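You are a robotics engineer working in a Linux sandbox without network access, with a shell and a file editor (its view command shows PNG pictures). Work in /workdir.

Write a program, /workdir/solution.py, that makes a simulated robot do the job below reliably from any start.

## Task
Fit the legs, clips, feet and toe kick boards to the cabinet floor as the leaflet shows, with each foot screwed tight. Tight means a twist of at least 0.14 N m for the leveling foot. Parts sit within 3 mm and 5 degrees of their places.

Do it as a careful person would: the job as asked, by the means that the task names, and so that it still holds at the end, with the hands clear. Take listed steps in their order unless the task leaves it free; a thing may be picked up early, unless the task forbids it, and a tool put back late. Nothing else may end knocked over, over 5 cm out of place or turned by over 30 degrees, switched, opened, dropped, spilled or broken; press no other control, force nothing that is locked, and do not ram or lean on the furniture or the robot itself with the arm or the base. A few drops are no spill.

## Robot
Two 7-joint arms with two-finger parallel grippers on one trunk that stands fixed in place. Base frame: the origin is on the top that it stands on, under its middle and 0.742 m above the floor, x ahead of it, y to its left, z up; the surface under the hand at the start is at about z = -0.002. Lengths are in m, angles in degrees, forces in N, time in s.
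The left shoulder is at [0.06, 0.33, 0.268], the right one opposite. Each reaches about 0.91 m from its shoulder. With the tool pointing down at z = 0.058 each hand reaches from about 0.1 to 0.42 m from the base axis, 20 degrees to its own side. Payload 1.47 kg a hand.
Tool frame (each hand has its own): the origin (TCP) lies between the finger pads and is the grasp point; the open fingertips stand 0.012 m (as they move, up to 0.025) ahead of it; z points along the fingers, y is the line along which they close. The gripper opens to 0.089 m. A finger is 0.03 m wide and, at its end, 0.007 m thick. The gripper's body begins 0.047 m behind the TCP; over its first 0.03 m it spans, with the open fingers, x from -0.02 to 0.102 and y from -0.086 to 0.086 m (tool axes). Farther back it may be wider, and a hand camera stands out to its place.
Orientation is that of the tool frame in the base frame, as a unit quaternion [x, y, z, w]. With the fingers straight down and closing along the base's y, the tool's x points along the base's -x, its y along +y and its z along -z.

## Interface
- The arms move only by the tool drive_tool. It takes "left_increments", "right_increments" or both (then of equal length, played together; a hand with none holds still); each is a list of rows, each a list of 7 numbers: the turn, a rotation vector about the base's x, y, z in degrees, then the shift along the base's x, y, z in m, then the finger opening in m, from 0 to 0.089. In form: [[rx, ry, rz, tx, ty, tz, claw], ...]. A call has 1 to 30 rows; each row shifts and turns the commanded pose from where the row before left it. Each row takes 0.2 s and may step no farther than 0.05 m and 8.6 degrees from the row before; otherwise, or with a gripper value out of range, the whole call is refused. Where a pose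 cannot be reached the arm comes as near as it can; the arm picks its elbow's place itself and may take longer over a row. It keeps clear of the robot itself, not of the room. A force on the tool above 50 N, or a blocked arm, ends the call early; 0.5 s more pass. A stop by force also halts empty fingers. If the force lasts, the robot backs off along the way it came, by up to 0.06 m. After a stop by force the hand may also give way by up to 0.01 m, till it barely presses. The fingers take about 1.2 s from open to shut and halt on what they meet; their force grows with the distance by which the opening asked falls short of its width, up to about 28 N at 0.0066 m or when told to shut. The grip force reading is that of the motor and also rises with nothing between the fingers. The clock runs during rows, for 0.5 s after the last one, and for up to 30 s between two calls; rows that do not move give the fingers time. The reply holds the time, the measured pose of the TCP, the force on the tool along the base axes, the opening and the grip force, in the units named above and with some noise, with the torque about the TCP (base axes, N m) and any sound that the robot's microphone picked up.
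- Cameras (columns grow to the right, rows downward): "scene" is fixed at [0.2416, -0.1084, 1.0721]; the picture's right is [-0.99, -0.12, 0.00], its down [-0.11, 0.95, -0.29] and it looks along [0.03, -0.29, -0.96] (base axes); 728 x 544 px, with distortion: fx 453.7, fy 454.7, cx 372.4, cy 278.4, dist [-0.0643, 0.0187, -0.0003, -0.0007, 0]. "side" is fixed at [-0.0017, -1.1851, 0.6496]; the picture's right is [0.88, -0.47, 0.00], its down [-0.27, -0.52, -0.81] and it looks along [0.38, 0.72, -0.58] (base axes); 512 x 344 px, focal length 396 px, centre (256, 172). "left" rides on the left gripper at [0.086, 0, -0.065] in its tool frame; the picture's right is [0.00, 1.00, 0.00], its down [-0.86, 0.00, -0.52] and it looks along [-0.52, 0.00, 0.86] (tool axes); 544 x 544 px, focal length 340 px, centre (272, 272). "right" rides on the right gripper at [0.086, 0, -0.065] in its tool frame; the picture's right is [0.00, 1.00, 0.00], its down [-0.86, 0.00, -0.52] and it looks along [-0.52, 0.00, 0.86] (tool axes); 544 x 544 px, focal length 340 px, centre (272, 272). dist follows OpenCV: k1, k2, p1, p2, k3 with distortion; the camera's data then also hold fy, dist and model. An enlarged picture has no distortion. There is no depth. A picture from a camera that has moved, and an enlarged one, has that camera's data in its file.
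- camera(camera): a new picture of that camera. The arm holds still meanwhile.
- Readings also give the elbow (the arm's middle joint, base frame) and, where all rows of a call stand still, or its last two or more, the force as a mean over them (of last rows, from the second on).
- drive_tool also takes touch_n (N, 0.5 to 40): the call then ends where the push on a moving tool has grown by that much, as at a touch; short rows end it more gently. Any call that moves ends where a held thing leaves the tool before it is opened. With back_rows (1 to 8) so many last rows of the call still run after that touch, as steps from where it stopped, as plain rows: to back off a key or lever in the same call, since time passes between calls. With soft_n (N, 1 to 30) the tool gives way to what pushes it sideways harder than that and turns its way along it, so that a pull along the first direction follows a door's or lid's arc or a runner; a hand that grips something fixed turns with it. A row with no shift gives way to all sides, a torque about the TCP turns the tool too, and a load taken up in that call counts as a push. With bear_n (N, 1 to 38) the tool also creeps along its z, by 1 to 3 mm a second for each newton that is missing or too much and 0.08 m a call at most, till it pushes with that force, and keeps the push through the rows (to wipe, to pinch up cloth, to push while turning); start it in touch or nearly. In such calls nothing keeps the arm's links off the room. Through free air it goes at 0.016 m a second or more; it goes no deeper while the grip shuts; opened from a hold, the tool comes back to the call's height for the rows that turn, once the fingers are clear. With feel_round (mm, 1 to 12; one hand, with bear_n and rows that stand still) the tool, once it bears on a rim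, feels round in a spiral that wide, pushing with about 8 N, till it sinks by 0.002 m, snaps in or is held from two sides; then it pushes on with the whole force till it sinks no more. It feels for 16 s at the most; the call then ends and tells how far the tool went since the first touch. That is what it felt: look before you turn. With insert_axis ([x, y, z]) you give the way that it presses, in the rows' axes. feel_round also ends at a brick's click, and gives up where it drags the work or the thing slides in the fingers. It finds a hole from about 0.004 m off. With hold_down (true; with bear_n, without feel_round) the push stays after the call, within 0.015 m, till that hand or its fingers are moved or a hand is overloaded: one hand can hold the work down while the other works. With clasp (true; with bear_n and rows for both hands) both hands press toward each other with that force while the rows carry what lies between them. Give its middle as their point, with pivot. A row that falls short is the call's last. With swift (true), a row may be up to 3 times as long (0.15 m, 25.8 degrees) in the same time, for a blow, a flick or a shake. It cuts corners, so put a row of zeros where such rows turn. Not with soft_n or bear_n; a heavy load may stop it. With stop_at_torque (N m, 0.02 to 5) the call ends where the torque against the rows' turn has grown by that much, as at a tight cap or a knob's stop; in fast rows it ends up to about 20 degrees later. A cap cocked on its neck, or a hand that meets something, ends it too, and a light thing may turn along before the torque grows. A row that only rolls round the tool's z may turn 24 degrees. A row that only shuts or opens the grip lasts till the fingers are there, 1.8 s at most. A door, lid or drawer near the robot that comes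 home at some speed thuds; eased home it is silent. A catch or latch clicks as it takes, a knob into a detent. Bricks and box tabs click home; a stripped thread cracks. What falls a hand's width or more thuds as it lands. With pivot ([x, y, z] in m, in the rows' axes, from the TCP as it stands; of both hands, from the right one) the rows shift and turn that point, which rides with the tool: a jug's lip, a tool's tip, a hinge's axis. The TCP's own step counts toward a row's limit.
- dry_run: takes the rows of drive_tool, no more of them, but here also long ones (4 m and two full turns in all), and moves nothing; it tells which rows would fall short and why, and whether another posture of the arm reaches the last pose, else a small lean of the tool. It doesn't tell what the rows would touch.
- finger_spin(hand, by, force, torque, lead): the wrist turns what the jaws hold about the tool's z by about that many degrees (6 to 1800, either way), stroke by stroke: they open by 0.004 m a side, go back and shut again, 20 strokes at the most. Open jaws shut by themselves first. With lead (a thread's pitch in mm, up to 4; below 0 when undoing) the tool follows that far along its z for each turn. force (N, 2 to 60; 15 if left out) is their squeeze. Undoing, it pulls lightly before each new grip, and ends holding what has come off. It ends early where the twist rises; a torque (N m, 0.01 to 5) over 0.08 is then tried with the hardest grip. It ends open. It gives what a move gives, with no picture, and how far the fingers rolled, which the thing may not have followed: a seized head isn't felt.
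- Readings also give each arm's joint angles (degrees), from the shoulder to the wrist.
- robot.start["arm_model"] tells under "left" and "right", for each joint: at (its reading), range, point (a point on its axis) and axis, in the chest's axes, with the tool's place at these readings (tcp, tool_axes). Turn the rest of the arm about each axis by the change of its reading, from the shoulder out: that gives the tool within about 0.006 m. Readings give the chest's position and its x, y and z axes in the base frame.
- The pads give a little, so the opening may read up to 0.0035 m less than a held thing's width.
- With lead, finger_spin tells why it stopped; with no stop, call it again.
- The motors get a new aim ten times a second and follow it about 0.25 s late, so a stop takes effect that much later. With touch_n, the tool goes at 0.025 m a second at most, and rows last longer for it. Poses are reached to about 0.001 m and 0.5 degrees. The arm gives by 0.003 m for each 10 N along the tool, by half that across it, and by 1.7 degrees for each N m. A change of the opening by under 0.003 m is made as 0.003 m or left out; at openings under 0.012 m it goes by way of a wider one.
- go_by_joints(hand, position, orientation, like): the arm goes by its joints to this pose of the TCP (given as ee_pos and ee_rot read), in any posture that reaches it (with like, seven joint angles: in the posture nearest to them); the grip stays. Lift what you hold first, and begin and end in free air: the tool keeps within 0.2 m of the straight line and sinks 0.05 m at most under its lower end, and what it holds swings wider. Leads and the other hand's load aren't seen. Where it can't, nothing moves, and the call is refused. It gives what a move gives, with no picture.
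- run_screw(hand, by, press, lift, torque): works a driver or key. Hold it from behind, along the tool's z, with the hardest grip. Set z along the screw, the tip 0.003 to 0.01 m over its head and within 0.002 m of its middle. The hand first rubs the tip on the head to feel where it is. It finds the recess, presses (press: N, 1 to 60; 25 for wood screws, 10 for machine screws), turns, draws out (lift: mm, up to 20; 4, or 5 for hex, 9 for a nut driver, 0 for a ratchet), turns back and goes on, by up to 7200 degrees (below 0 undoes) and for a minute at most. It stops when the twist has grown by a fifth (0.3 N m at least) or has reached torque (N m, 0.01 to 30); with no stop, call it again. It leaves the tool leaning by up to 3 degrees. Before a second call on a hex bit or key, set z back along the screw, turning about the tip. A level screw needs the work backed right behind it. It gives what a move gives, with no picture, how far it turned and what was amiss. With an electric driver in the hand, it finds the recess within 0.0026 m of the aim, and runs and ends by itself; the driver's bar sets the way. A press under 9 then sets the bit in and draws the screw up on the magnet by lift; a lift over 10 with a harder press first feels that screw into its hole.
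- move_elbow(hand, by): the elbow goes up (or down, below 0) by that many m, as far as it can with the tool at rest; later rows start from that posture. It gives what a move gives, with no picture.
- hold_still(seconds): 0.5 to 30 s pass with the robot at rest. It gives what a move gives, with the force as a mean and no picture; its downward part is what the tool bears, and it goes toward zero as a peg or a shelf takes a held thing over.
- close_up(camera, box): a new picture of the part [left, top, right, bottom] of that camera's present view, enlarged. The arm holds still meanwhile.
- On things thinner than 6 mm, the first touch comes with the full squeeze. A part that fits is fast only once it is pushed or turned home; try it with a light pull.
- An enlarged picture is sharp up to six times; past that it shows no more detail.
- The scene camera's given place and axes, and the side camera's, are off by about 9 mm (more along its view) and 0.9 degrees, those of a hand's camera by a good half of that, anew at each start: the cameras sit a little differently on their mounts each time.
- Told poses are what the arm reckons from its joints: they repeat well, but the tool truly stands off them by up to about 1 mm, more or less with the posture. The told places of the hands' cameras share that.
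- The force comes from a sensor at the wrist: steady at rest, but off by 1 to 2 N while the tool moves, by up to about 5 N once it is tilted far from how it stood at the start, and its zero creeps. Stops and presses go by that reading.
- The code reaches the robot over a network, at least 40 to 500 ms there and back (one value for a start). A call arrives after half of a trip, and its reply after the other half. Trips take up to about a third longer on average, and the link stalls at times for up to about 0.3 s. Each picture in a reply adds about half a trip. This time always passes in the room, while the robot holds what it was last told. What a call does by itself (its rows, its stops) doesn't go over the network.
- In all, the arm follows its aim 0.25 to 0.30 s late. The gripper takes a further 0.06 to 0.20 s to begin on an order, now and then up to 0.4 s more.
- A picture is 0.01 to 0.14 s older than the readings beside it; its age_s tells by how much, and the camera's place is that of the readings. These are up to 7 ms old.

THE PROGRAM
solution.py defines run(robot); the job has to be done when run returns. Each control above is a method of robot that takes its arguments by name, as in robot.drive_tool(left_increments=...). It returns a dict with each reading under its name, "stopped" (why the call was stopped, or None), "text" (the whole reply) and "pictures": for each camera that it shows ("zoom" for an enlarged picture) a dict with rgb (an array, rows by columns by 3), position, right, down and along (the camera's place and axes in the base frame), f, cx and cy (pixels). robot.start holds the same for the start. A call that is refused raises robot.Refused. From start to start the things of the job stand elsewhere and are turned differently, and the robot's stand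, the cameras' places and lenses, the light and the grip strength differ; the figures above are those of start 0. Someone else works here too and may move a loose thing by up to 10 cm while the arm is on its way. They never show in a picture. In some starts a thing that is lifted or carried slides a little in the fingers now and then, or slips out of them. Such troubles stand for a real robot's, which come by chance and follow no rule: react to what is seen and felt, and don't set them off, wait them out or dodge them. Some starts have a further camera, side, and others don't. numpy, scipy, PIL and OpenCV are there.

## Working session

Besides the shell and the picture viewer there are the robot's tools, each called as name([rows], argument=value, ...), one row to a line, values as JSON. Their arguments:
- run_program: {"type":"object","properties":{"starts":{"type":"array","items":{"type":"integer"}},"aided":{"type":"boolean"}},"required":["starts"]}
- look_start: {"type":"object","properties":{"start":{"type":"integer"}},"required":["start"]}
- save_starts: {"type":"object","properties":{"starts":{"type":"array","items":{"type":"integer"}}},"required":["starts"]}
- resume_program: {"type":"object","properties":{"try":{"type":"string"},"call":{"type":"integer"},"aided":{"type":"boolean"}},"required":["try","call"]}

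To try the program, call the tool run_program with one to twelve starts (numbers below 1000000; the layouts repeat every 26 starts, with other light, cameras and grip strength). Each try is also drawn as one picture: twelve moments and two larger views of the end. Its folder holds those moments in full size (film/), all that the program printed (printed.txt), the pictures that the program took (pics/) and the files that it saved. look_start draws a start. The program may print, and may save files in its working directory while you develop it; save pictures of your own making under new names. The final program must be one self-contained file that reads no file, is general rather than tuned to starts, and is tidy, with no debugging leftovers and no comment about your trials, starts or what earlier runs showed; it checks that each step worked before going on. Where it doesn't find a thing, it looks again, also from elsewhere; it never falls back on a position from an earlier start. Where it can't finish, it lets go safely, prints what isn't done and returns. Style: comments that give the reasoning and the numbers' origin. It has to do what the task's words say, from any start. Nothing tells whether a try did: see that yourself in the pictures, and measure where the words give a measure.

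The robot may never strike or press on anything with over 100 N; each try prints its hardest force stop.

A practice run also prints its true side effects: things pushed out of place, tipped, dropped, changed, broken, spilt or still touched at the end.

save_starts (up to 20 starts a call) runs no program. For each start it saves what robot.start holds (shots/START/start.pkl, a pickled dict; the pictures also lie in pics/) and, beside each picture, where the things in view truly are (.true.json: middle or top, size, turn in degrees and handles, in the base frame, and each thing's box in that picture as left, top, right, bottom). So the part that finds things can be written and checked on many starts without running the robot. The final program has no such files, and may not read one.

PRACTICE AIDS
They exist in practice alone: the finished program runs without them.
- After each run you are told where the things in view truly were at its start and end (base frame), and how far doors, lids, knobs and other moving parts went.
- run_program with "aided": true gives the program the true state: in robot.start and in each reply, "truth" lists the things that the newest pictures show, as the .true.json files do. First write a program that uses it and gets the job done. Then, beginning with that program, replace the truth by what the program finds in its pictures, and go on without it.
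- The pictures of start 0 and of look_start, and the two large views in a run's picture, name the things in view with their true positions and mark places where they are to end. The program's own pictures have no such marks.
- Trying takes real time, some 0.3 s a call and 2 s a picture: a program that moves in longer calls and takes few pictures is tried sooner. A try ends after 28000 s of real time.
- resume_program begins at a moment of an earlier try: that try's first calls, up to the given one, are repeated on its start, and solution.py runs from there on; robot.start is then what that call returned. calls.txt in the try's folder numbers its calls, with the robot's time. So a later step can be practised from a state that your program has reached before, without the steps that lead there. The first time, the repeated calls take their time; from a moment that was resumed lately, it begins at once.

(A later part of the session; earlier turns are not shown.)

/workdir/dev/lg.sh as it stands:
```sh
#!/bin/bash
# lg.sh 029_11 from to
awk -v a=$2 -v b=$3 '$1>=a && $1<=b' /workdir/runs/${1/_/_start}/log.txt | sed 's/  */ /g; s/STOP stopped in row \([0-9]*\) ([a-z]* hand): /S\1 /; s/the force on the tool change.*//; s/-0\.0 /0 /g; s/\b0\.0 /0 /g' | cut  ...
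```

```bash
cd /workdir && cat src/80_fitting.py src/90_job.py
```

```text
# ---------------------------------------------------------------- handling and fitting

GIVE = 0.45  # The arm and the pads yield by this many mm for each newton along the tool.
# How far past the mouth a light push has to bring a part; one that sits on the rim stays at 0.
CAUGHT = {LEG: 4.0, CLIP: 1.8, FOOT: 2.5, BOARD: 1.8}
THREAD, PITCH = 12.0, 3.0  # A foot goes down its thread by this much in all, and in one turn.
TIGHT = 0.22  # N m: half as much again as the task asks, and less than turns the whole work.


class Fitter:
    """Takes parts, sets them down and fits them."""

    def __init__(self, scene, mover, watcher, planner):
        self.scene, self.mover, self.watcher, self.planner = scene, mover, watcher, planner

    def come_above(self, arm, thing, pose, grip):
        approach = self.planner.approach(arm, thing, pose, grip)
        if not approach:
            raise Setback(f'the hand has no room at the {thing.kind.name}')
        self.mover.travel(arm, approach.high)
        return approach

    def lower(self, arm, *tools):
        """Moves through air that ought to be free, slowly enough to stop at a touch."""
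        if self.mover.drive(arm, *tools, pace=5, touch_n=5):
            raise Setback('the hand met something on its way down')
        if apart(arm.tool, tools[-1]) > 3.5:
            raise Setback('the arm fell short of its aim')

    def close_on(self, arm, thing, grip):
        self.mover.fingers(arm, 0)
        if not -4.5 < arm.width - grip.width < grip.excess:  # The pads give by up to 3.5 mm.
            raise Setback(f'the fingers shut to {arm.width:.0f} mm on a {thing.kind.name}')

    def check_place(self, thing, views):
        """Updates a thing's pose. One that was missed before, and then found in place by a look
        from all round, just shows badly from here."""
        planned = thing.pose
        seen = (self.scene.confirm(thing, views) and  # It may have been moved between the views.
                match(thing.kind, thing.pose, views[-1:], self.scene.blocks(thing)) > CONVINCING / 3)
        hidden = thing.kind is not FLOOR and not self.scene.sightings(thing, views)
        step = step_to(planned, thing.pose)
        if not (seen or hidden or thing.missed) or norm(step[:3]) > 8 or norm(step[3:]) > 30:
            thing.missed = not seen
            raise Setback(f'a {thing.kind.name} is not where it was')

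    def take_hold(self, arm, thing, grip):
        """Looks at a thing from high above and from close by, and grips it where it is now."""
        thing.tries.append((arm, id(grip)))
        if abs(arm.opening - grip.opening()) > 3:
            self.mover.fingers(arm, grip.opening())
        approach = self.come_above(arm, thing, thing.pose, grip)
        spin = inv(thing.pose) @ approach.pose
        views = []
        for close in False, True:
            views.append(self.watcher.picture(arm))
            if thing.seat is not None:
                self.check_place(self.scene.floor, views)
            self.check_place(thing, views)
            tool = grip.on(thing.pose @ spin)
            tips = apply(tool, hand_balls(arm.opening)[:, :3])[:, 2].min()
            top = apply(thing.pose, thing.kind.skin)[:, 2].max()
            self.lower(arm, grip.on(thing.pose @ spin, top - tips + 14), *[tool] * close)
        self.close_on(arm, thing, grip)
        arm.grip = grip
        return approach._replace(pose=thing.pose @ spin)

    def pick(self, arm, thing, grip):
        approach = self.take_hold(arm, thing, grip)
        arm.held, thing.missed = thing, False
        self.mover.rise(arm, approach.rise, pace=18)

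    def let_go(self, arm):
        """Takes the load off the arm, so that it doesn't spring forward, and opens the fingers."""
        if arm.force[2] > 4:
            self.mover.rise(arm, GIVE * (arm.force[2] - 2), pace=4)
        arm.held = None
        self.mover.fingers(arm, min(arm.width + GAPE, WIDEST))

    def check_hold(self, arm, view):
        """Measures how the held thing lies between the pads; returns how far it has slid."""
        kind, before = arm.held.kind, arm.held.pose
        pads = arm.tool @ shift(z=fingertip(arm.width) - 10)

        def slid(pose):
            return norm(apply(pose, kind.skin) - apply(before, kind.skin), axis=1).max()

        def shown(pose, doubt=0.02):  # It is known to be there, even if the hand hides much of it.
            return edge_match(kind, pose, [view], (), doubt=doubt)

        def luck(pose):  # By chance alone a fit gains some 4% for each mm that it moves, up to 40%.
            return min(1.05 + 0.04 * slid(pose), 1.45)

        kept = fit(kind, before, [view], (), (0.2, 0.2, 0.05, 0.01, 0.01, 0.01), (2, 1, 1), pads)
        options = [fit(kind, shift(z=-sunk) @ pads @ turn('y', swung) @ inv(pads) @ before, [view],
                       (), (3, 0.3, 3, 0.01, 5, 0.01), (8, 6, 4, 2, 1, 1), pads)
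                   for sunk in (0, 12, 24, 36) for swung in both(0, 15, 30)]
        best = max(options, key=lambda pose: shown(pose, doubt=10) / luck(pose))
        pose = best if shown(best) / luck(best) > shown(kept) else kept
        if shown(pose) < CONVINCING:
            raise Setback(f'it is not clear how the {kind.name} lies in the fingers')
        arm.held.pose, arm.grip = pose, arm.grip._replace(tool=inv(pose) @ arm.tool)
        return slid(pose)

    def carry_above(self, arm, pose):
        """Brings the held thing high over a pose. Returns the approach and the view from there."""
        for _ in range(3):
            approach = self.come_above(arm, arm.held, pose, arm.grip)
            view = self.watcher.picture(arm)
            if self.check_hold(arm, view) < 4:
                return approach, view
        raise Setback(f'a {arm.held.kind.name} keeps sliding in the fingers')

    def set_down(self, arm, goal):
        """Lowers the held thing onto the table, till it is felt to bear."""
        thing = arm.held
        approach = self.come_above(arm, thing, HOVER @ goal, arm.grip)
        tool = arm.grip.on(approach.pose)
        if not self.mover.drive(arm, tool, pace=5, touch_n=4):
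            self.mover.drive(arm, shift(z=-15) @ inv(HOVER) @ tool, pace=1.5, touch_n=2.5)
        thing.pose = inv(HOVER) @ approach.pose
        self.let_go(arm)
        self.mover.drive(arm, arm.grip.on(approach.pose, approach.rise))

    def aim(self, arm, seat):
        """Brings the held part close over a seat. Returns the approach and the part's pose there.
        Part and cabinet floor are measured in one picture, so the errors of camera and arm cancel."""
        floor = self.scene.floor
        approach, view = self.carry_above(arm, self.planner.over(seat))
        spun = seat @ inv(self.planner.over(seat)) @ approach.pose
        self.check_place(floor, [view])
        self.lower(arm, floor.pose @ spun @ shift(z=ENTRY[arm.held.kind] + 28) @ arm.grip.tool)
        view = self.watcher.picture(arm)
        if self.check_hold(arm, view) > 8:
            raise Setback(f'a {arm.held.kind.name} slid in the fingers')
        self.check_place(floor, [view])
        return approach, floor.pose @ spun

    def catches(self, arm, mouth, **feeling):
        """Whether a light push brings the held part past the mouth of its place."""
        rim = mouth @ arm.grip.tool
        if feeling:
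            self.mover.drive(arm, arm.tool, bear_n=12, insert_axis=[0, 0, -1], **feeling)
        else:
            self.mover.drive(arm, shift(z=-12) @ rim, pace=1, touch_n=8)
        return rim[2, 3] - arm.tool[2, 3] > CAUGHT[arm.held.kind]

    def hook_on(self, arm, mouth):
        """A clip has no chamfer and only 0.6 mm of play a side, less than the arm can aim. So it is
        tilted, and its low corner is hooked over the leg's; the leg is loose and leans along.
        Returns whether that worked with any corner."""
        def tool(corner, out, up, tilt=8):
            return (mouth @ turn('z', corner) @ shift(out, 0, up) @ turn('y', tilt)
                    @ turn('z', -corner) @ arm.grip.tool)

        rooms = sorted((self.mover.room_to(arm, tool(corner, 3.5, 12)), corner)
                       for corner in (45, 135, 225, 315))
        for corner in [corner for room, corner in rooms[::-1] if room >= min(rooms[-1][0], 0)]:
            self.lower(arm, tool(corner, 3.5, 9))
            if not self.mover.drive(arm, tool(corner, 3.5, -6), pace=1, touch_n=2):
                raise Setback('no leg was felt under a clip')
            # So tilted, it touches with its middle 0.4 mm and its corner 3.5 mm below the top.
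            mouth = shift(z=arm.tool[2, 3] - tool(corner, 3.5, -0.4)[2, 3]) @ mouth
            self.mover.drive(arm, tool(corner, 3.5, 0.8), tool(corner, -2.5, 0.8),
                             tool(corner, -2.5, -1.8, tilt=0), pace=1.5, swing=2)
            if self.catches(arm, mouth):
                return True
            # A clip that has begun to bite would take the leg along; the tilt levers it off.
            self.mover.drive(arm, tool(corner, 0, 3), tool(corner, 0, 10), pace=1.5, swing=2)
        return False

    def set_in(self, arm, place):
        """Starts the held part into its place, and feels that it has caught."""
        kind = arm.held.kind
        mouth = place @ shift(z=ENTRY[kind])
        if kind is CLIP:
            caught = self.hook_on(arm, mouth)
        else:
            # A board's lower edge passes the eyes with 2 mm to spare, so it comes from outside.
            way = [shift(0, -4, 26), shift(0, -4, 8)] * (kind is BOARD) + [shift(z=5)]
            self.lower(arm, *[mouth @ step @ arm.grip.tool for step in way])
            caught = self.catches(arm, mouth) or self.catches(arm, mouth, feel_round=4)
        if not caught:
            raise Setback(f'a {kind.name} did not go in')

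    def push_home(self, arm, thing, place):
        """Pushes a gripped part down till it stops. The motors' lag adds up to 20 N to the first
        push and 7 N to the slower second one, so both stay under the robot's stop at 50 N."""
        for force, pace in (26, 3), (40, 1):
            seated = place @ arm.grip.tool
            self.mover.drive(arm, shift(z=-3 - GIVE * force) @ seated, pace=pace,
                             touch_n=float(np.clip(force - arm.force[2], 1, 40)))
            thing.home = arm.tool[2, 3] - seated[2, 3] < 2.5
            if thing.home:
                break

    def screw_home(self, arm, foot):
        """Turns a gripped foot down its thread, stroke by stroke, and tightens it."""
        mover, gripped, zero = self.mover, arm.tool, arm.torque[2]
        stroke = self.planner.stroke(arm, foot, arm.joints)
        if stroke < 20:
            raise Setback('the hand has no room to turn a foot')

        def rolled():
            return (heading(gripped) - heading(arm.tool) + 5) % 360 - 5

        height, turned = min(self.scene.height(foot), THREAD), 0
        # A quick stroke would overrun the seat and swing the whole work round, so the last 2 mm
        # are turned slowly. Running free, the thread takes 0.04 N m.
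        quick = (height - 2) / PITCH * 360
        for _ in range(int((quick + 900) / stroke) + 3):
            fast = np.clip(quick - turned, 0, stroke)
            seated = (mover.roll(arm, -fast, swing=20, bear_n=3, stop_at_torque=0.1)
                      or mover.roll(arm, fast - stroke, swing=4, bear_n=6, stop_at_torque=0.08))
            # From there the twist grows by 0.01 N m a degree. It reads true only at rest.
            for _ in np.arange(rolled(), min(rolled() + 24, stroke + 3), 1.5) if seated else ():
                mover.roll(arm, -1.5, swing=0.75, bear_n=8)
                foot.home = arm.torque[2] - zero > TIGHT
                if foot.home:
                    return
            turned += rolled()
            self.let_go(arm)
            mover.roll(arm, rolled(), swing=23)
            mover.drive(arm, shift(z=-min(turned / 360 * PITCH, height)) @ gripped)
            self.close_on(arm, foot, arm.grip)
        raise Setback('a foot turns without getting tight')

    def leave(self, arm, thing, approach):
        """Lets go of a part in its seat, and sees from above that it stays there."""
        self.let_go(arm)
        self.mover.rise(arm, arm.frames(approach.high)[0, 6, 2, 3] - arm.tool[2, 3])
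        views = [self.watcher.picture(arm)]
        self.check_place(self.scene.floor, views)
        if not self.scene.confirm(thing, views):
            raise Setback(f'a {thing.kind.name} is not seen in its place')

    def fit_part(self, plan):
        """Takes a part to its seat. A foot is left standing on its thread, to be gripped afresh."""
        thing, arm = plan.thing, plan.arm
        self.pick(arm, thing, plan.grip)
        approach, place = self.aim(arm, plan.goal)
        self.set_in(arm, place)
        thing.seat, thing.pose, thing.tries, arm.held = plan.goal, place, [], None
        if thing.kind is not FOOT:
            self.push_home(arm, thing, place)
        self.leave(arm, thing, approach)

    def finish(self, plan):
        """Grips a part that is started into its seat, and brings it home."""
        thing, arm = plan.thing, plan.arm
        approach = self.take_hold(arm, thing, plan.grip)
        if thing.kind is FOOT:
            self.screw_home(arm, thing)
        else:
            self.push_home(arm, thing, shift(z=-self.scene.height(thing)) @ approach.pose)
        self.leave(arm, thing, approach)

    def put_down(self, arm, goal):
        self.carry_above(arm, HOVER @ goal)
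        self.set_down(arm, goal)

    def move_aside(self, plan):
        self.pick(plan.arm, plan.thing, plan.grip)
        self.put_down(plan.arm, plan.goal)

    def hand_over(self, plan):
        """Lifts a fallen board, passes it to the other hand and stands it on the mat."""
        thing, giver, mover = plan.thing, plan.arm, self.mover
        taker, (grip, giving, taking) = mover.other(giver), plan.goal
        mover.fingers(taker, WIDEST / 2)
        self.pick(giver, thing, plan.grip)
        mover.travel(giver, giving[-1])
        mover.travel(taker, taking[0])
        self.check_hold(giver, self.watcher.picture(giver))
        self.lower(taker, thing.pose @ grip.tool @ shift(z=-50), thing.pose @ grip.tool)
        self.close_on(taker, thing, grip)
        self.let_go(giver)
        taker.held, taker.grip = thing, grip
        mover.drive(giver, giver.tool @ BACK_OFF, pace=12)
        self.put_down(taker, self.planner.resting_place(taker))

    def slide(self, plan):
        """Slides a thing along the table, gripped or else under the shut fingertips."""
        thing, arm, mover = plan.thing, plan.arm, self.mover
        slide = plan.goal @ inv(thing.pose)
        approach = self.take_hold(arm, thing, plan.grip)
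        gripped = arm.tool
        if plan.grip.width:
            mover.drive(arm, slide @ gripped, pace=4, touch_n=15)  # The floor slides at about 4 N.
            self.let_go(arm)
        else:
            mover.rise(arm, -14, pace=1, touch_n=2)
            mover.drive(arm, slide @ arm.tool, pace=4, bear_n=5)
        self.scene.move(thing, shift(*step_to(gripped, arm.tool)[:2]) @ thing.pose)
        mover.rise(arm, approach.rise)
        if not plan.grip.width:  # It may have turned or rolled under the fingertips.
            thing.missed = False
            self.watcher.look_round(thing.middle())
# ---------------------------------------------------------------- the job

PATIENCE = 7  # After so many setbacks with no further part fitted, the job is given up.


class Job:
    """The order of the work, and what to do when a step goes wrong."""

    def __init__(self, robot):
        self.scene = Scene()
        self.mover = Mover(robot, self.scene)
        self.watcher = Watcher(self.scene, self.mover)
        self.planner = Planner(self.scene, self.mover)
        self.fitter = Fitter(self.scene, self.mover, self.watcher, self.planner)
        self.surveyed = self.made_room = False

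    def advance(self, kind):
        """Does the next step for one kind of part; False if none is left."""
        scene, planner, fitter = self.scene, self.planner, self.fitter
        started = [thing for thing in scene.all(kind)
                   if thing.seat is not None and not thing.home and len(thing.tries) < 3]
        if not started and not scene.free_seats(kind):
            return False
        loose = [thing for thing in scene.loose(kind) if len(thing.tries) < 2 * PATIENCE]
        ways = ((planner.direct, fitter.fit_part), (planner.handing_over, fitter.hand_over),
                (planner.detour, fitter.move_aside), (planner.towing, fitter.slide),
                (planner.clearing, fitter.move_aside))
        # A part that has fallen onto the work comes first, as it may be in the others' way.
        for things, make_plan, carry_out in ((started, planner.regrip, fitter.finish),
                                             *[(filter(scene.on_work, loose), *way) for way in ways],
                                             *[(loose, *way) for way in ways]):
            for plan in filter(None, map(make_plan, things)):
                carry_out(plan)
                return True
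        for thing in scene.loose(kind):  # They may not lie as thought, so they are sought afresh.
            scene.forget(thing)
        raise Setback(f'no {kind.name} can be found and reached')

    def work(self):
        if not self.surveyed:
            self.watcher.survey()
            self.surveyed = True
        plan = None if self.made_room else self.planner.roomier_floor()
        if plan:
            self.fitter.slide(plan)
        self.made_room = True
        small = [thing for kind in (LEG, CLIP, FOOT) for thing in self.scene.loose(kind)]
        for plan in filter(None, map(self.planner.detour, filter(self.planner.hemmed_in, small))):
            self.fitter.move_aside(plan)
        while any(map(self.advance, SEATS)):
            pass
        self.watcher.look_again(self.scene.floor.middle())
        if any(map(self.advance, SEATS)):
            raise Setback('the last look showed that more was to be done')

    def free_hands(self):
        """Opens each hand or sets down what it carries, and lifts it clear of the work."""
        for arm in self.mover.arms:
            if not arm.held and not arm.opening:
                self.fitter.let_go(arm)
        for arm in self.mover.arms:
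            self.mover.lift_clear(arm)
            if arm.held:
                self.fitter.set_down(arm, self.planner.resting_place(arm))

    def missing(self):
        return {kind.name: kind.count - sum(thing.home for thing in self.scene.all(kind))
                for kind in SEATS}

    def persevere(self):
        """Works, and after each setback looks again where it came, till nothing more helps."""
        trouble, setbacks = None, []
        while len(setbacks) < 5 * PATIENCE and setbacks.count(self.missing()) < PATIENCE:
            try:
                self.free_hands()
                if self.surveyed:
                    self.watcher.look_again(trouble)
                self.work()
                return
            except Setback as setback:
                print(f'Setback: {setback}.')
                trouble = np.r_[self.mover.busy.tool[:2, 3], self.scene.table]
                setbacks.append(self.missing())

    def retire(self):
        """Leaves both hands empty and clear of the work, as far as each step allows."""
        with contextlib.suppress(Setback):
            self.free_hands()
        for arm in self.mover.arms:
            with contextlib.suppress(Setback):
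                if arm.held:  # No way to a free place: it is lowered onto whatever is below.
                    self.mover.rise(arm, self.scene.table - arm.tool[2, 3], pace=3, touch_n=4)
                    self.fitter.let_go(arm)
                    self.mover.lift_clear(arm)
                self.mover.park(arm)


def run(robot):
    job = Job(robot)
    job.persevere()
    job.retire()
    undone = [f'{name} ({count} of them)' for name, count in job.missing().items() if count]
    print(f'Not fitted: {", ".join(undone)}.' if undone else 'All parts are fitted.')
```

```bash
cd /workdir && cat src/70_grips.py; bash dev/lg.sh 052_316 620 660
```

```text
# ---------------------------------------------------------------- choosing grips

GAPE = 16.0  # The fingers come down this much wider than the thing.
HOVER = shift(z=8)  # From this high over the table, a thing is set down by feel.
BACK_OFF = shift(z=-90)  # Along the tool: the way in and out when a board changes hands.


class Grip(namedtuple('Grip', 'tool width fits')):
    """The tool's pose in a thing's frame and the width between the pads. A grip that `fits` is
    good for fitting the thing, the others only for bringing it where it is easier to take."""

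    gape = GAPE
    excess = 2.0  # The fingers may halt this much wider than they should.

    def opening(self):
        return min(self.width + self.gape, WIDEST) if self.width else 0

    def balls(self):
        return np.vstack([hand_balls(self.width), hand_balls(self.opening())])

    def clear_of(self, kind):
        """Whether only the pads touch the thing."""
        balls = hand_balls(self.width)
        return (kind.distance(apply(self.tool, balls[:, :3])) > balls[:, 3] - 1).all()

    def on(self, pose, back=0.0):
        """The tool's pose at a thing that lies like this, or so far back on the way there."""
        return shift(z=back) @ pose @ self.tool

    def passes(self, kind, pose):
        """Whether the open fingers come down past a thing. They have to point within 60 degrees of
        straight down and close within 25 of level; a round thing has a side where it is level."""
        _, slant, upward = pose[2] @ self.tool[:, :3]
        if upward > -0.5 or abs(slant) > (0.14 if kind is FOOT else 0.42):
            return False
        return abs(slant) < 0.14 or self.misses(kind, pose)

    def misses(self, kind, pose):
        balls = hand_balls(self.opening())
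        way = apply(np.array([self.on(pose, back) for back in range(0, 40, 5)]), balls[:, :3])
        return clearance(way, balls[:, 3], Thing(kind, pose).blocks()).min() > 1


class EdgeGrip(Grip):
    """A grip on an edge of a fallen board that its pins or its stand keep off the table. The hand
    comes along its fingers, and one fingertip goes under the edge. It slopes by 52 degrees or more,
    so that the knuckles clear the foot holder; the board lines up with the pads as it is lifted."""

    gape, excess = 28.0, 26.0

    def on(self, pose, back=0.0):
        tool, pads = pose @ self.tool, fingertip(self.opening()) - 3.5
        steeper = np.clip(52 + np.degrees(np.arcsin(np.clip(tool[2, 2], -1, 1))), 0, 55)
        return (tool @ shift(z=pads) @ turn('x', steeper * np.sign(tool[2, 1]))
                @ shift(z=-pads - back))

    def passes(self, kind, pose):
        return self.on(pose)[2, 2] < -0.55 and self.misses(kind, pose)


def grip_at(point, yaw, lean, beyond, width, fits, aside=0):
    """A grip with the fingertips `beyond` a point of the thing and `aside` from it."""
    return Grip(shift(*point) @ down(yaw, lean) @ shift(aside, 0, beyond - fingertip(width)),
                width, fits)


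def clip_grips():
    """A leaning finger stays back so far that its corner, 15 mm off its middle, is 2.4 mm above
    the table. Only pads beside the middle of the square can push a clip down without cocking it."""
    spans = (0, 0, 40.2), (10.4, 90, 60.9), (EYE, 0, 15.6)  # Across, lengthwise, and by the eye.
    for (x, yaw, width), aside, lean, side in itertools.product(
            spans, both(0, 10, 18), both(0, 15, 25, 35, 45), (0, 180)):
        beyond = (4.6 - 15 * abs(np.sin(np.radians(lean)))) / np.cos(np.radians(lean))
        # The pad's low corner has to lie well on the side face; on the round eye it has to reach
        # 4 mm to both sides of the middle, or the eye is squeezed out.
        off = abs(aside - 0.3 * lean)
        point = apply(shift(x, 0, 7) @ turn('z', yaw + side), np.array([aside, 0, 0]))[0]
        grip = grip_at(point, yaw + side, lean, beyond, width, not x and off < 5)
        if off <= (10 if x else 18) and grip.clear_of(CLIP):
            yield grip


def endwise_grips(height, half, sides):
    """Grips on the two ends of a thing that lies on one of these sides, `half` from its axis."""
    return [Grip(shift(z=height / 2) @ turn('z', side) @ turn('x', 90)
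                 @ grip_at((0, 0, half - 15), yaw, lean, 0, height, False).tool, height, False)
            for side in sides for yaw in (0, 180) for lean in both(0, 20, 40)]


def bracket_grips():
    """A board that lies flat is too wide for the fingers, but its 10 mm brackets are not. The tool
    comes at several slopes to the board's face, and stays 2 mm off it."""
    for slope, x, side in itertools.product((90, 65, 115, 135), (-90, 90), (1, -1)):
        grip = grip_at((x, 8, 39), 90 * side, -slope * side, 0, 10, False,
                       15 * side * np.sign(90 - slope))
        if grip.clear_of(BOARD):
            yield grip


def edge_grips():
    """On a board's top edge and, beside the pins, on its bottom edge. There the ends come first,
    since the stand may lie hidden under the middle."""
    upturned = shift(z=90) @ turn('y', 180)
    for top, places in (True, both(0, 40, 70, 110)), (False, both(110, 70, 40, 0)):
        for yaw, x in itertools.product((0, 180), places):
            tool = grip_at((x, 0, 90), yaw, 0, 21, 12, top).tool
            yield EdgeGrip(tool if top else upturned @ tool, 12, top)


# The handiest come first. Leaning grips get at things close to an arm's foot and at things that
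# lie on their side.
GRIPS = {
    LEG: [grip_at((0, 0, 74), 0, lean, 24, 30, True) for lean in both(0, 20, 35, 50)]
    + [grip_at((0, 0, 58), 0, lean, beyond, 30, True) for beyond in (1.5, -4) for lean in both(45)]
    + [grip_at((0, 0, 42.5 + z), 0, lean, -2, 30, False)
       for z in both(0, 20, 38) for lean in both(90, 70, 110, 50, 130)]
    + endwise_grips(85, 15, [0])
    + [grip_at((-5 * side, 0, 75), 0, lean * side, 0, 30, False, -15 * side)  # By a corner.
       for lean in (45, 20) for side in (1, -1)],
    CLIP: list(clip_grips()) + endwise_grips(14, 20, [0, 90, 180]),
    FOOT: [grip_at((0, 0, 29), 0, lean, 4.5, 43.8, True, aside)
           for aside in both(0, 7) for lean in both(0, 15, 30)]
    + [grip_at((0, 0, 29), 0, 0, 1, 43.8, True)]
    + [grip_at((0, 0, 29), 0, lean, beyond, 43.8, False, aside)  # Deep, so the rim can't roll out.
       for beyond in (12, 8, 4.5) for aside in both(0, 7) for lean in both(51, 70, 90, 105)]
    + [grip_at((0, 0, 8), 0, lean, 2, 14.6, False) for lean in both(135, 122, 148, 165) + [180]]
    + endwise_grips(35, 12, [0]),
    BOARD: [grip_at((x, 0, 85), yaw, lean, 24, 12, True)
            for x in both(0, 25, 50, 75, 100) for lean in (0, 15, -15, 30) for yaw in (0, 180)]
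    + list(bracket_grips()) + list(edge_grips()),
    FLOOR: [grip_at(place[:3, 3] + [0, 0, 9], yaw, 0, 5, 42, False)
            for place in SOCKETS[:2] for yaw in (0, 90, 180, 270)]}

# How the tool gets to a thing: the thing's pose (one of those that look alike), the posture high
# above it, that at the grip, and how far apart the two are.
Approach = namedtuple('Approach', 'pose high low rise')
Plan = namedtuple('Plan', 'thing arm grip goal')


class Planner:
    def __init__(self, scene, mover):
        self.scene, self.mover = scene, mover

    def approaches(self, arm, thing, pose, grip):
        """The ways to a thing at this pose, those with most room for the hand first."""
        poses = pose @ turn('z', np.arange(0, 360, 360 / thing.kind.spins))
        poses = np.array([pose for pose in poses if grip.passes(thing.kind, pose)])
        if not len(poses):
            return
        balls = grip.balls()
        centres = apply(np.array([grip.on(pose) for pose in poses]), balls[:, :3])
        room = clearance(centres, balls[:, 3], self.scene.blocks(thing))
        roomiest = np.argsort(-np.minimum(room, 20) - clearance(centres, balls[:, 3], COLUMNS) / 4)
        obstacles = self.scene.obstacles(thing)
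        for pose in poses[roomiest[room[roomiest] >= HAND_ROOM]]:
            for rise in 140, 90:  # The first lifts a thing over all others.
                found = self.mover.reach(arm, [grip.on(pose, rise), grip.on(pose)], balls, obstacles)
                if found:
                    yield Approach(pose, found[0][0], found[0][-1], rise)
                    break

    def stroke(self, arm, foot, posture):
        """How many degrees the tool can turn a foot clockwise from this posture."""
        tool = arm.frames(posture)[0, 6]
        tools = [moved(tool, [0, 0, 0, 0, 0, -angle]) for angle in range(10, 330, 10)]
        return 10 * self.mover.gets_through(arm, posture, tools, GRIPS[FOOT][0].balls(),
                                            self.scene.obstacles(foot))

    def approach(self, arm, thing, pose, grip):
        """The best way down; to a foot on its thread, the one that leaves the longest stroke."""
        ways = self.approaches(arm, thing, pose, grip)
        if thing.kind is FOOT and thing.seat is not None:
            return max(ways, key=lambda way: self.stroke(arm, thing, way.low), default=None)
        return next(ways, None)

    def over(self, seat):
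        """Just above a seat, so that the parts that form it are no obstacle to the fingertips."""
        return shift(z=3) @ self.scene.floor.pose @ seat

    def takes(self, thing, pose, grips):
        """The arms and grips with which a thing can be taken."""
        arms = sorted(self.mover.arms, key=lambda arm: max(
            norm(arm.shoulder - each[:3, 3]) for each in (pose, self.scene.floor.pose)))
        pairs = sorted(((arm, grip) for grip in grips for arm in arms),
                       key=lambda pair: thing.tries.count((pair[0], id(pair[1]))) // 2)
        return ((arm, grip) for arm, grip in pairs if self.approach(arm, thing, pose, grip))

    def can_take(self, thing, pose):
        return any(self.takes(thing, pose, GRIPS[thing.kind]))

    def regrip(self, thing):
        """A plan for gripping a part in its seat. A foot is screwed by rolling the tool, so it has
        to be held along its axis, if possible by an arm that has room for a quarter turn."""
        if thing.kind is FOOT:
            takes = sorted(self.takes(thing, thing.pose, GRIPS[FOOT][:1]), key=lambda take: -min(
                self.stroke(take[0], thing, self.approach(take[0], thing, thing.pose, take[1]).low),
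                90))
        else:
            takes = self.takes(thing, thing.pose, [grip for grip in GRIPS[thing.kind] if grip.fits])
        return next((Plan(thing, arm, grip, thing.seat) for arm, grip in takes), None)

    def direct(self, thing, pose=None):
        """A plan that brings a thing from its pose, or this one, straight to a free seat."""
        pose = thing.pose if pose is None else pose
        for arm, grip in self.takes(thing, pose, [each for each in GRIPS[thing.kind] if each.fits]):
            # Each arm leaves the other one the seats that are nearest to it.
            other = self.mover.other(arm).shoulder
            for seat in sorted(self.scene.free_seats(thing.kind),
                               key=lambda seat: -norm(self.over(seat)[:3, 3] - other)):
                if self.approach(arm, thing, self.over(seat), grip):
                    return Plan(thing, arm, grip, seat)
        return None

    def meeting(self, thing, giver, hold):
        """How a board that is held like this can change hands, midway between the arms and high
        above the work: the other hand's grip on its top edge, and each arm's way in."""
        arms, balls = (giver, self.mover.other(giver)), hand_balls(WIDEST / 2)
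        poses = [shift(330, 0, z) @ turn('z', yaw) @ turn('x', roll) @ shift(*-BOARD.middle)
                 for z in (250, 340, 400) for yaw in (0, 180) for roll in range(0, 360, 15)]
        options = [(grip, np.array([pose @ hold.tool, pose @ grip.tool]))
                   for pose in poses for grip in GRIPS[BOARD][:2]]
        for grip, tools in sorted(options, key=lambda option: option[1][:, 2, 2].max().round(2)):
            a, b = apply(tools, balls[:, :3])[:, None]
            # Each hand points across from its own side.
            if (all(tool[1, 2] * arm.side < 0 for arm, tool in zip(arms, tools))
                    and ball_gap(a, balls[:, 3], b, balls[:, 3]) > TRAVEL_ROOM):
                found = [self.mover.reach(arm, [tool @ BACK_OFF, tool], balls,
                                          self.scene.skyline(thing)) for arm, tool in zip(arms, tools)]
                if all(found):
                    return grip, *map(first, found)
        return None

    def handing_over(self, thing):
        """A plan for a fallen board: the mat has too little room to turn it upright in stages."""
        for arm, grip in self.takes(thing, thing.pose, GRIPS[BOARD]) if thing.kind is BOARD else ():
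            meeting = not grip.fits and self.meeting(thing, arm, grip)
            if meeting:
                return Plan(thing, arm, grip, meeting)
        return None

    def places(self, thing, rests):
        """Poses on bare mat to set a thing down in, the roomiest and nearest first. The mat's two
        ends come last: a part that slips there can bounce off the table."""
        scene = self.scene
        points, beyond = scene.mat[scene.mat[:, 3] > 50, :3], scene.mat[scene.mat[:, 3] <= 10, :3]
        room = np.min([block.distance(points) for block in scene.blocks(thing)]
                      + [norm(points[:, :2] - arm.shoulder[:2], axis=1) - 130
                         for arm in self.mover.arms], 0)
        y = points[:, 1]
        away = sum(norm(points - each.middle(), axis=1) for each in (thing, scene.floor))
        away += 5 * np.maximum(150 - np.minimum(y - y.min(), y.max() - y), 0)
        spots, most = [], 40 if thing.kind is BOARD else 12  # Few of them will do for a board.
        for i in np.argsort(away / 10 - np.minimum(room, thing.kind.size / 2 + 70)):
            if len(spots) < most and room[i] > 50 and all(norm(points[i] - at) > 70 for at in spots):
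                spots.append(points[i])
        goals = (shift(*spot) @ turn('z', yaw) @ rest
                 for rest, spot, yaw in itertools.product(rests, spots, range(0, 360, 45)))
        return (goal for goal in goals if scene.gap(thing, goal) > 25
                and thing.kind.blocks[0].at(goal).distance(beyond).min() > 10)

    def resting_place(self, arm):
        """Where to put a held thing down: on bare mat, in any way that it can lie or else just as
        it hangs now."""
        thing, hanging = arm.held, shift(*-arm.held.pose[:3, 3]) @ arm.held.pose
        for goal in self.places(thing, [*thing.kind.layings, thing.kind.resting(hanging)]):
            if self.approach(arm, thing, HOVER @ goal, arm.grip):
                return goal
        raise Setback(f'there is no place to put a {thing.kind.name} down')

    def detour(self, thing, suits=lambda goal: True):
        """A plan that sets a thing down where it can be fitted from; failing that, more upright;
        failing that, in a roomy place that allows other grips."""
        takes = list(itertools.islice(self.takes(thing, thing.pose, GRIPS[thing.kind]), 6))
        fallback = None
        for goal in filter(suits, self.places(thing, thing.kind.layings)) if takes else ():
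            for arm, grip in takes:
                if all(self.approach(arm, thing, pose, grip) for pose in (goal, HOVER @ goal)):
                    if self.direct(thing, goal):
                        return Plan(thing, arm, grip, goal)
                    gain = goal[2, 2] - thing.pose[2, 2]  # The most upright ways come first.
                    if gain > 0.3 or (gain > -0.3 and apart(goal, thing.pose) > 100):
                        fallback = fallback or Plan(thing, arm, grip, goal)
                    break
        return fallback

    def clearing(self, thing):
        """A plan that moves another loose part away, if that keeps the hand from this one."""
        def far_off(other, pose):
            return min(block.at(pose).distance(thing.middle()) for block in other.kind.blocks) > 150

        for other in (other for kind in SEATS for other in self.scene.loose(kind)):
            if other is not thing and not far_off(other, other.pose):
                with self.scene.supposing([each for each in self.scene.things if each is not other]):
                    helps = self.can_take(thing, thing.pose) or self.towing(thing)
                plan = helps and self.detour(other, functools.partial(far_off, other))
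                if plan:
                    return plan
        return None

    def towing(self, thing):
        """A plan that drags a lying part under the shut fingertips to where they can get round it."""
        if self.can_take(thing, thing.pose):
            return None
        skin = apply(thing.pose, thing.kind.skin)
        top = shift(*skin[skin[:, 2] > skin[:, 2].max() - 3].mean(0)[:2], skin[:, 2].max() + 3)
        grips = [Grip(inv(thing.pose) @ top @ down(yaw, lean)
                      @ shift(15 * np.sign(lean), 0, -fingertip(0)), 0, False)
                 for lean in both(0, 20, 40) for yaw in range(0, 360, 30)]
        takes = list(itertools.islice(self.takes(thing, thing.pose, grips), 12))
        ways = list(turn('z', np.arange(0, 360, 15))[:, :3, 0]) if takes else []
        for far in range(15, 180, 15):
            # It may brush other things by a few mm: they only steer it.
            ways = [way for way in ways
                    if self.scene.gap(thing, shift(*far * way[:2], 3) @ thing.pose) > -3]
            for way in ways:
                goal = shift(*far * way) @ thing.pose
                if self.can_take(thing, goal) and self.can_take(thing, shift(*-10 * way) @ goal):
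                    for arm, grip in takes:
                        if all(self.approach(arm, thing, shift(*-back * way) @ goal, grip)
                               for back in range(0, far, 20)):
                            return Plan(thing, arm, grip, goal)
        return None

    def hemmed_in(self, thing):
        """Whether a part could no longer be taken once the legs stand in their sockets."""
        fitted = [Thing(kind, self.over(seat)) for kind in (LEG, CLIP, FOOT) for seat in SEATS[kind]]
        with self.scene.supposing(self.scene.things + fitted):
            return not self.can_take(thing, thing.pose)

    def roomier_floor(self):
        """A plan that slides the cabinet floor away from an arm's foot, or None if it has room.
        The hand can turn freely only from 165 mm off an arm's axis; 40 mm is still in place."""
        floor = self.scene.floor
        seats = np.array([seat[:3, 3] for seat in SEATS[LEG] + SEATS[BOARD]])

        def cramp(pose):
            nearest = min(norm(apply(pose, seats)[:, :2] - arm.shoulder[:2], axis=1).min()
                          for arm in self.mover.arms)
            return max(165 - nearest, 0) + apart(pose, floor.pose) / 10

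        goals = [shift(*way * far) @ floor.pose for far in range(10, 41, 5)
                 for way in turn('z', np.arange(0, 360, 15))[:, :3, 0]]
        for goal in sorted(goals, key=cramp):
            if cramp(goal) > cramp(floor.pose) - 3:
                return None
            if self.scene.gap(floor, goal) > min(self.scene.gap(floor, floor.pose), 5):
                for arm, grip in self.takes(floor, floor.pose, GRIPS[FLOOR]):
                    if self.approach(arm, floor, goal, grip):
                        return Plan(floor, arm, grip, goal)
        return None
621 confirm cabinet floor True m0.56 step -0.1 0.3 0 0 0 0 
621 confirm board stand False m0.02 step 0 0 0 0 0 0 
621 confirm foot holder True m0.90 step 0.2 0.9 0 0 0 0.6 
621 confirm foot True m0.64 step -0.2 -0.1 -1.4 0 0 0 
621 confirm foot True m0.70 step 0 0 -0.7 0 0 0 
621 confirm board False m0.03 step 0 0 0 0 0 0 
621 confirm board False m0.01 step 0 0 0 0 0 0 
621 refresh 4 views; gone board stand[310.1 -553.7 -0.9|165.2 t0.0] new board[330.2 -573.7 25.5|-2.3 t84.7] board stand[309.6 -556.1 -0.9|16
621 == hand_over right board[330.2 -573.7 25.5|-2.3 t84.7] g102 
622 l d1(0 0 0 0.0) [27.4 701.5 361.5|95.1 t0.1] F -0.1 -0.4 0.4 T-0.02 w43.0 
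623 r d1(0 0 0 0.0) [277.0 -551.0 329.0|-179.9 t0.2] F -1.3 -0.2 0.2 T0.02 w39.9 
624 r go [227.9 -657.0 158.0|177.8 t40.8] F -1.3 1.3 1.1 T-0.12 w39.9 
626 confirm board True m0.51 step 0.2 -0.3 0 0 0 0.1 
627 r d20(0.1 -3.6 61.8 -72.8) to5 [224.6 -594.5 86.6|177.8 t40.3] F -1.3 1.4 1.3 T-0.10 w39.9 
628 confirm board True m0.57 step 0.3 0 0 0 0 0 
629 r d10(0 -1.7 28.1 -34.4) to5 [222.8 -566.4 52.5|177.9 t40.7] F -1.4 1.6 1.7 T-0.12 w39.9 
630 r d1(0 0 0 0.0) [222.4 -566.8 55.0|178.1 t41.5] F -3.7 1.6 9.7 T-0.03 w22.4 
631 r d8(0 0 0 140.0) [222.8 -566.1 192.8|177.9 t40.7] F -0.8 1.6 -0.6 T-0.07 w11.9 
632 r go [329.0 -503.2 261.6|-115.4 t32.0] F -1.2 1.3 -0.4 T-0.12 w11.9 
633 r go [440.0 -48.7 392.9|-0.3 t89.7] F -1.9 0.7 1.6 T-0.29 w11.9 
635 l go [343.5 434.5 326.7|141.8 t46.8] F -0.9 -2.5 -0.1 T0.21 w43.0 
636 l go [330.6 130.4 392.3|179.9 t89.8] F -1.6 -4.4 0.4 T0.24 w43.0 
638 hold m0.51 slid 0.2 step 0 -0.2 0 0 
639 l d18(-0.3 -0.1 -88.9 -0.1) to5 [330.8 41.4 392.8|179.8 t89.6] F -2.0 -4.5 0.7 T0.28 w43.0 
640 l d1(0 0 0 0.0) [330.8 41.5 392.7|179.9 t89.7] F -1.9 -4.4 1.0 T0.30 w11.9 
641 r d1(0 0 0 0.0) [440.0 -48.6 392.5|0.2 t90.0] F -1.8 0.9 3.3 T-0.27 w27.6 
642 r d8(0 0.3 -90.0 0.0) [439.5 -138.0 392.8|0 t90.0] F -1.5 0.9 3.5 T-0.22 w27.6 
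642 !! SETBACK there is no place to put a board down
642 !! SETBACK there is no place to put a board down
642 !! SETBACK there is no place to put a board down
642 !! SETBACK there is no place to put a board down
642 !! SETBACK there is no place to put a board down
642 !! SETBACK there is no place to put a board down
642 !! SETBACK there is no place to put a board down
643 r go [382.0 -536.8 435.2|-45.6 t47.5] F -0.5 0.8 1.7 T-0.09 w27.6 
644 r go [26.7 -701.7 361.3|-95.2 t0.3] F -1.4 -0.2 0.3 T0.02 w27.6 
646 l d30(0 0 0 -89.4) to4 [330.5 41.2 302.6|179.9 t89.5] F -1.8 -4.5 0.8 T0.26 w11.9 
647 l d30(0 0 0 -89.4) to4 [330.4 41.4 213.0|179.9 t89.5] F -1.7 -4.4 0.5 T0.25 w11.9 
648 l d30(0 0 0 -89.4) to4 [331.3 41.5 122.9|179.9 t89.5] F -1.8 -4.6 0.9 T0.27 w11.9 
649 l d30(0 0 0 -89.4) to4 [330.9 41.2 91.7|179.8 t89.8] F -1.7 -4.2 0.6 T0.23 w11.9 S13 
650 l d1(0 0 0 0.0) [330.8 41.2 91.4|179.8 t89.7] F -1.7 -4.4 -1.4 T0.24 w28.0 
651 l d10(0 0 0 114.9) [330.1 41.0 207.2|179.8 t89.7] F -1.9 -4.4 0.9 T0.26 w27.6 
652 l go [404.4 400.3 235.2|125.2 t52.9] F -1.1 -3.0 0 T0.24 w27.6 
653 l go [26.9 702.1 361.9|94.9 t0.3] F 0.1 -0.4 0.3 T0.00 w27.6 
654 end real 2008 cpu 153
```

```bash
cd /workdir && ls runs/052_start316 runs/052_start316/film | head -40; cat dev/t_stuck.py; cat dev/h_rest.py
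```

```text
runs/052_start316:
calls.txt
film
film.png
log.txt
pics
printed.txt
solution.py
views.pkl

runs/052_start316/film:
00_0s.png
01_39s.png
02_76s.png
03_157s.png
04_224s.png
05_316s.png
06_440s.png
07_610s.png
08_794s.png
09_977s.png
10_1144s.png
11_1299s.png
import sys; sys.path.insert(0,'/workdir/dev')
from t_plan import *
def restore(run,n=None):
    S,M,P=setup(run); V=pickle.load(open(f'/workdir/runs/{run}/views.pkl','rb')); r=V[-1] if n is None else next(v for v in V if v['n']>=n)
    S.things=[Thing(KK[a],p) for a,p,s in r['things']]; S.floor=S.things[0]
    for t,(a,p,s),h in zip(S.things,r['things'],r['home']):
        t.home=h
        if s: t.seat=min(SEATS[t.kind],key=lambda q:norm((S.floor.pose@q)[:2,3]-p[:2,3]))
    return S,M,P
def why(S,M,P,t):
    k=t.kind; R=[]
    for i,g in enumerate(GRIPS[k]):
        for sp in np.arange(0,360,360/k.spins):
            T=t.pose@turn('z',sp)@g.tool; b=g.balls(); c=apply(T[None],b[:,:3])
            if abs(T[2,1])>.14 or T[2,2]>-.5: continue
            a1=clearance(c,b[:,3],COLUMNS)[0]-SELF_ROOM; a2=clearance(c,b[:,3],S.obstacles(t))[0]-HAND_ROOM
            o=min((o for o in S.things if o is not t),key=lambda o:clearance(c,b[:,3],o.blocks())[0])
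            rr=[max(M.room(a,p,b,S.obstacles(t))) if len(p:=a.postures(T)) else -99 for a in M.arms] if min(a1,a2)>-15 else [-99,-99]
            R.append((max(rr),i,sp,a1,a2,rr,o.kind.name))
    for r in sorted(R,reverse=True)[:6]: g=GRIPS[k][r[1]]; print('g%d spin %d col %.1f blocks %.1f'%r[1:5],r[6],np.round(r[5],1),'fits',g.fits,'w',g.width,g.tool[:3,3],g.tool[:3,2])
    print([(a.name,[i for i,q in enumerate(GRIPS[k]) if q is g]) for a,g in P.takes(t,t.pose,GRIPS[k])])
    for f in P.direct,P.detour,P.towing,P.clearing:
        t0=time.time(); p=f(t); print(f.__name__,'%.0fs'%(time.time()-t0),p and (p.thing.kind.name,p.arm.name,p.goal[:3,3],p.goal[2,:3]))
if __name__=='__main__':
    S,M,P=restore(sys.argv[1],int(sys.argv[4]) if len(sys.argv)>4 else None); x,y=map(int,sys.argv[2:4])
    why(S,M,P,min(S.things[1:],key=lambda t:norm(t.middle()[:2]-[x,y])))
def _restore(J,run,n):
    "state of a logged run as of its last picture up to call n"
    V=[r for r in pickle.load(open(f'/workdir/runs/{run}/views.pkl','rb')) if r['n']<=n]; S,W=J.scene,J.watcher
    KK={k.name:k for k in (FLOOR,LEG,CLIP,FOOT,BOARD,HOLDER,STAND,LEAFLET)}; A={a.name:a for a in J.mover.arms}; W.cameras={}
    i=next(i for i,r in enumerate(V) if len(r['things'])>1); last=V[-1]; ov=[]
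    for r in V[:i]:
        pic=dict(r['pic'],rgb=cv2.imdecode(r['png'],1)); a=A[r['arm']]
        if a not in W.cameras:
            W.cameras[a]=Camera(pic,r['tool']); L=[l for l in open(f'/workdir/runs/{run}/log.txt') if ' table ' in l][0].split('table')[1].replace(';','').split()
            W.cameras[a].error=moved(np.eye(4),np.float64(L[1:7] if a.name=='right' else L[7:13]))
        ov.append(View(pic,W.cameras[a],r['balls']))
    S.things=[Thing(KK[k],p) for k,p,s in V[i]['things']]; S.floor=S.things[0]; S.table=last['table']; S.mat=W.map_mat(ov)
    S.things=[Thing(KK[a],p) for a,p,s in last['things']]; S.floor=S.things[0]; S.table=last['table']; S.unseen=[box(600,800,0,275,740,860)]; J.surveyed=J.made_room=True
    for t,(a,p,s),h in zip(S.things,last['things'],last['home']):
        t.home=h
        if s: t.seat=min(SEATS[t.kind],key=lambda q:norm((S.floor.pose@q)[:2,3]-p[:2,3]))
    for a in A.values(): a.opening=a.width
def _resumed(robot,run,n):
    robot.start['pictures']=pickle.load(open('/workdir/shots/0/start.pkl','rb'))['pictures']
    J=Job(robot); _restore(J,run,n); return J
```

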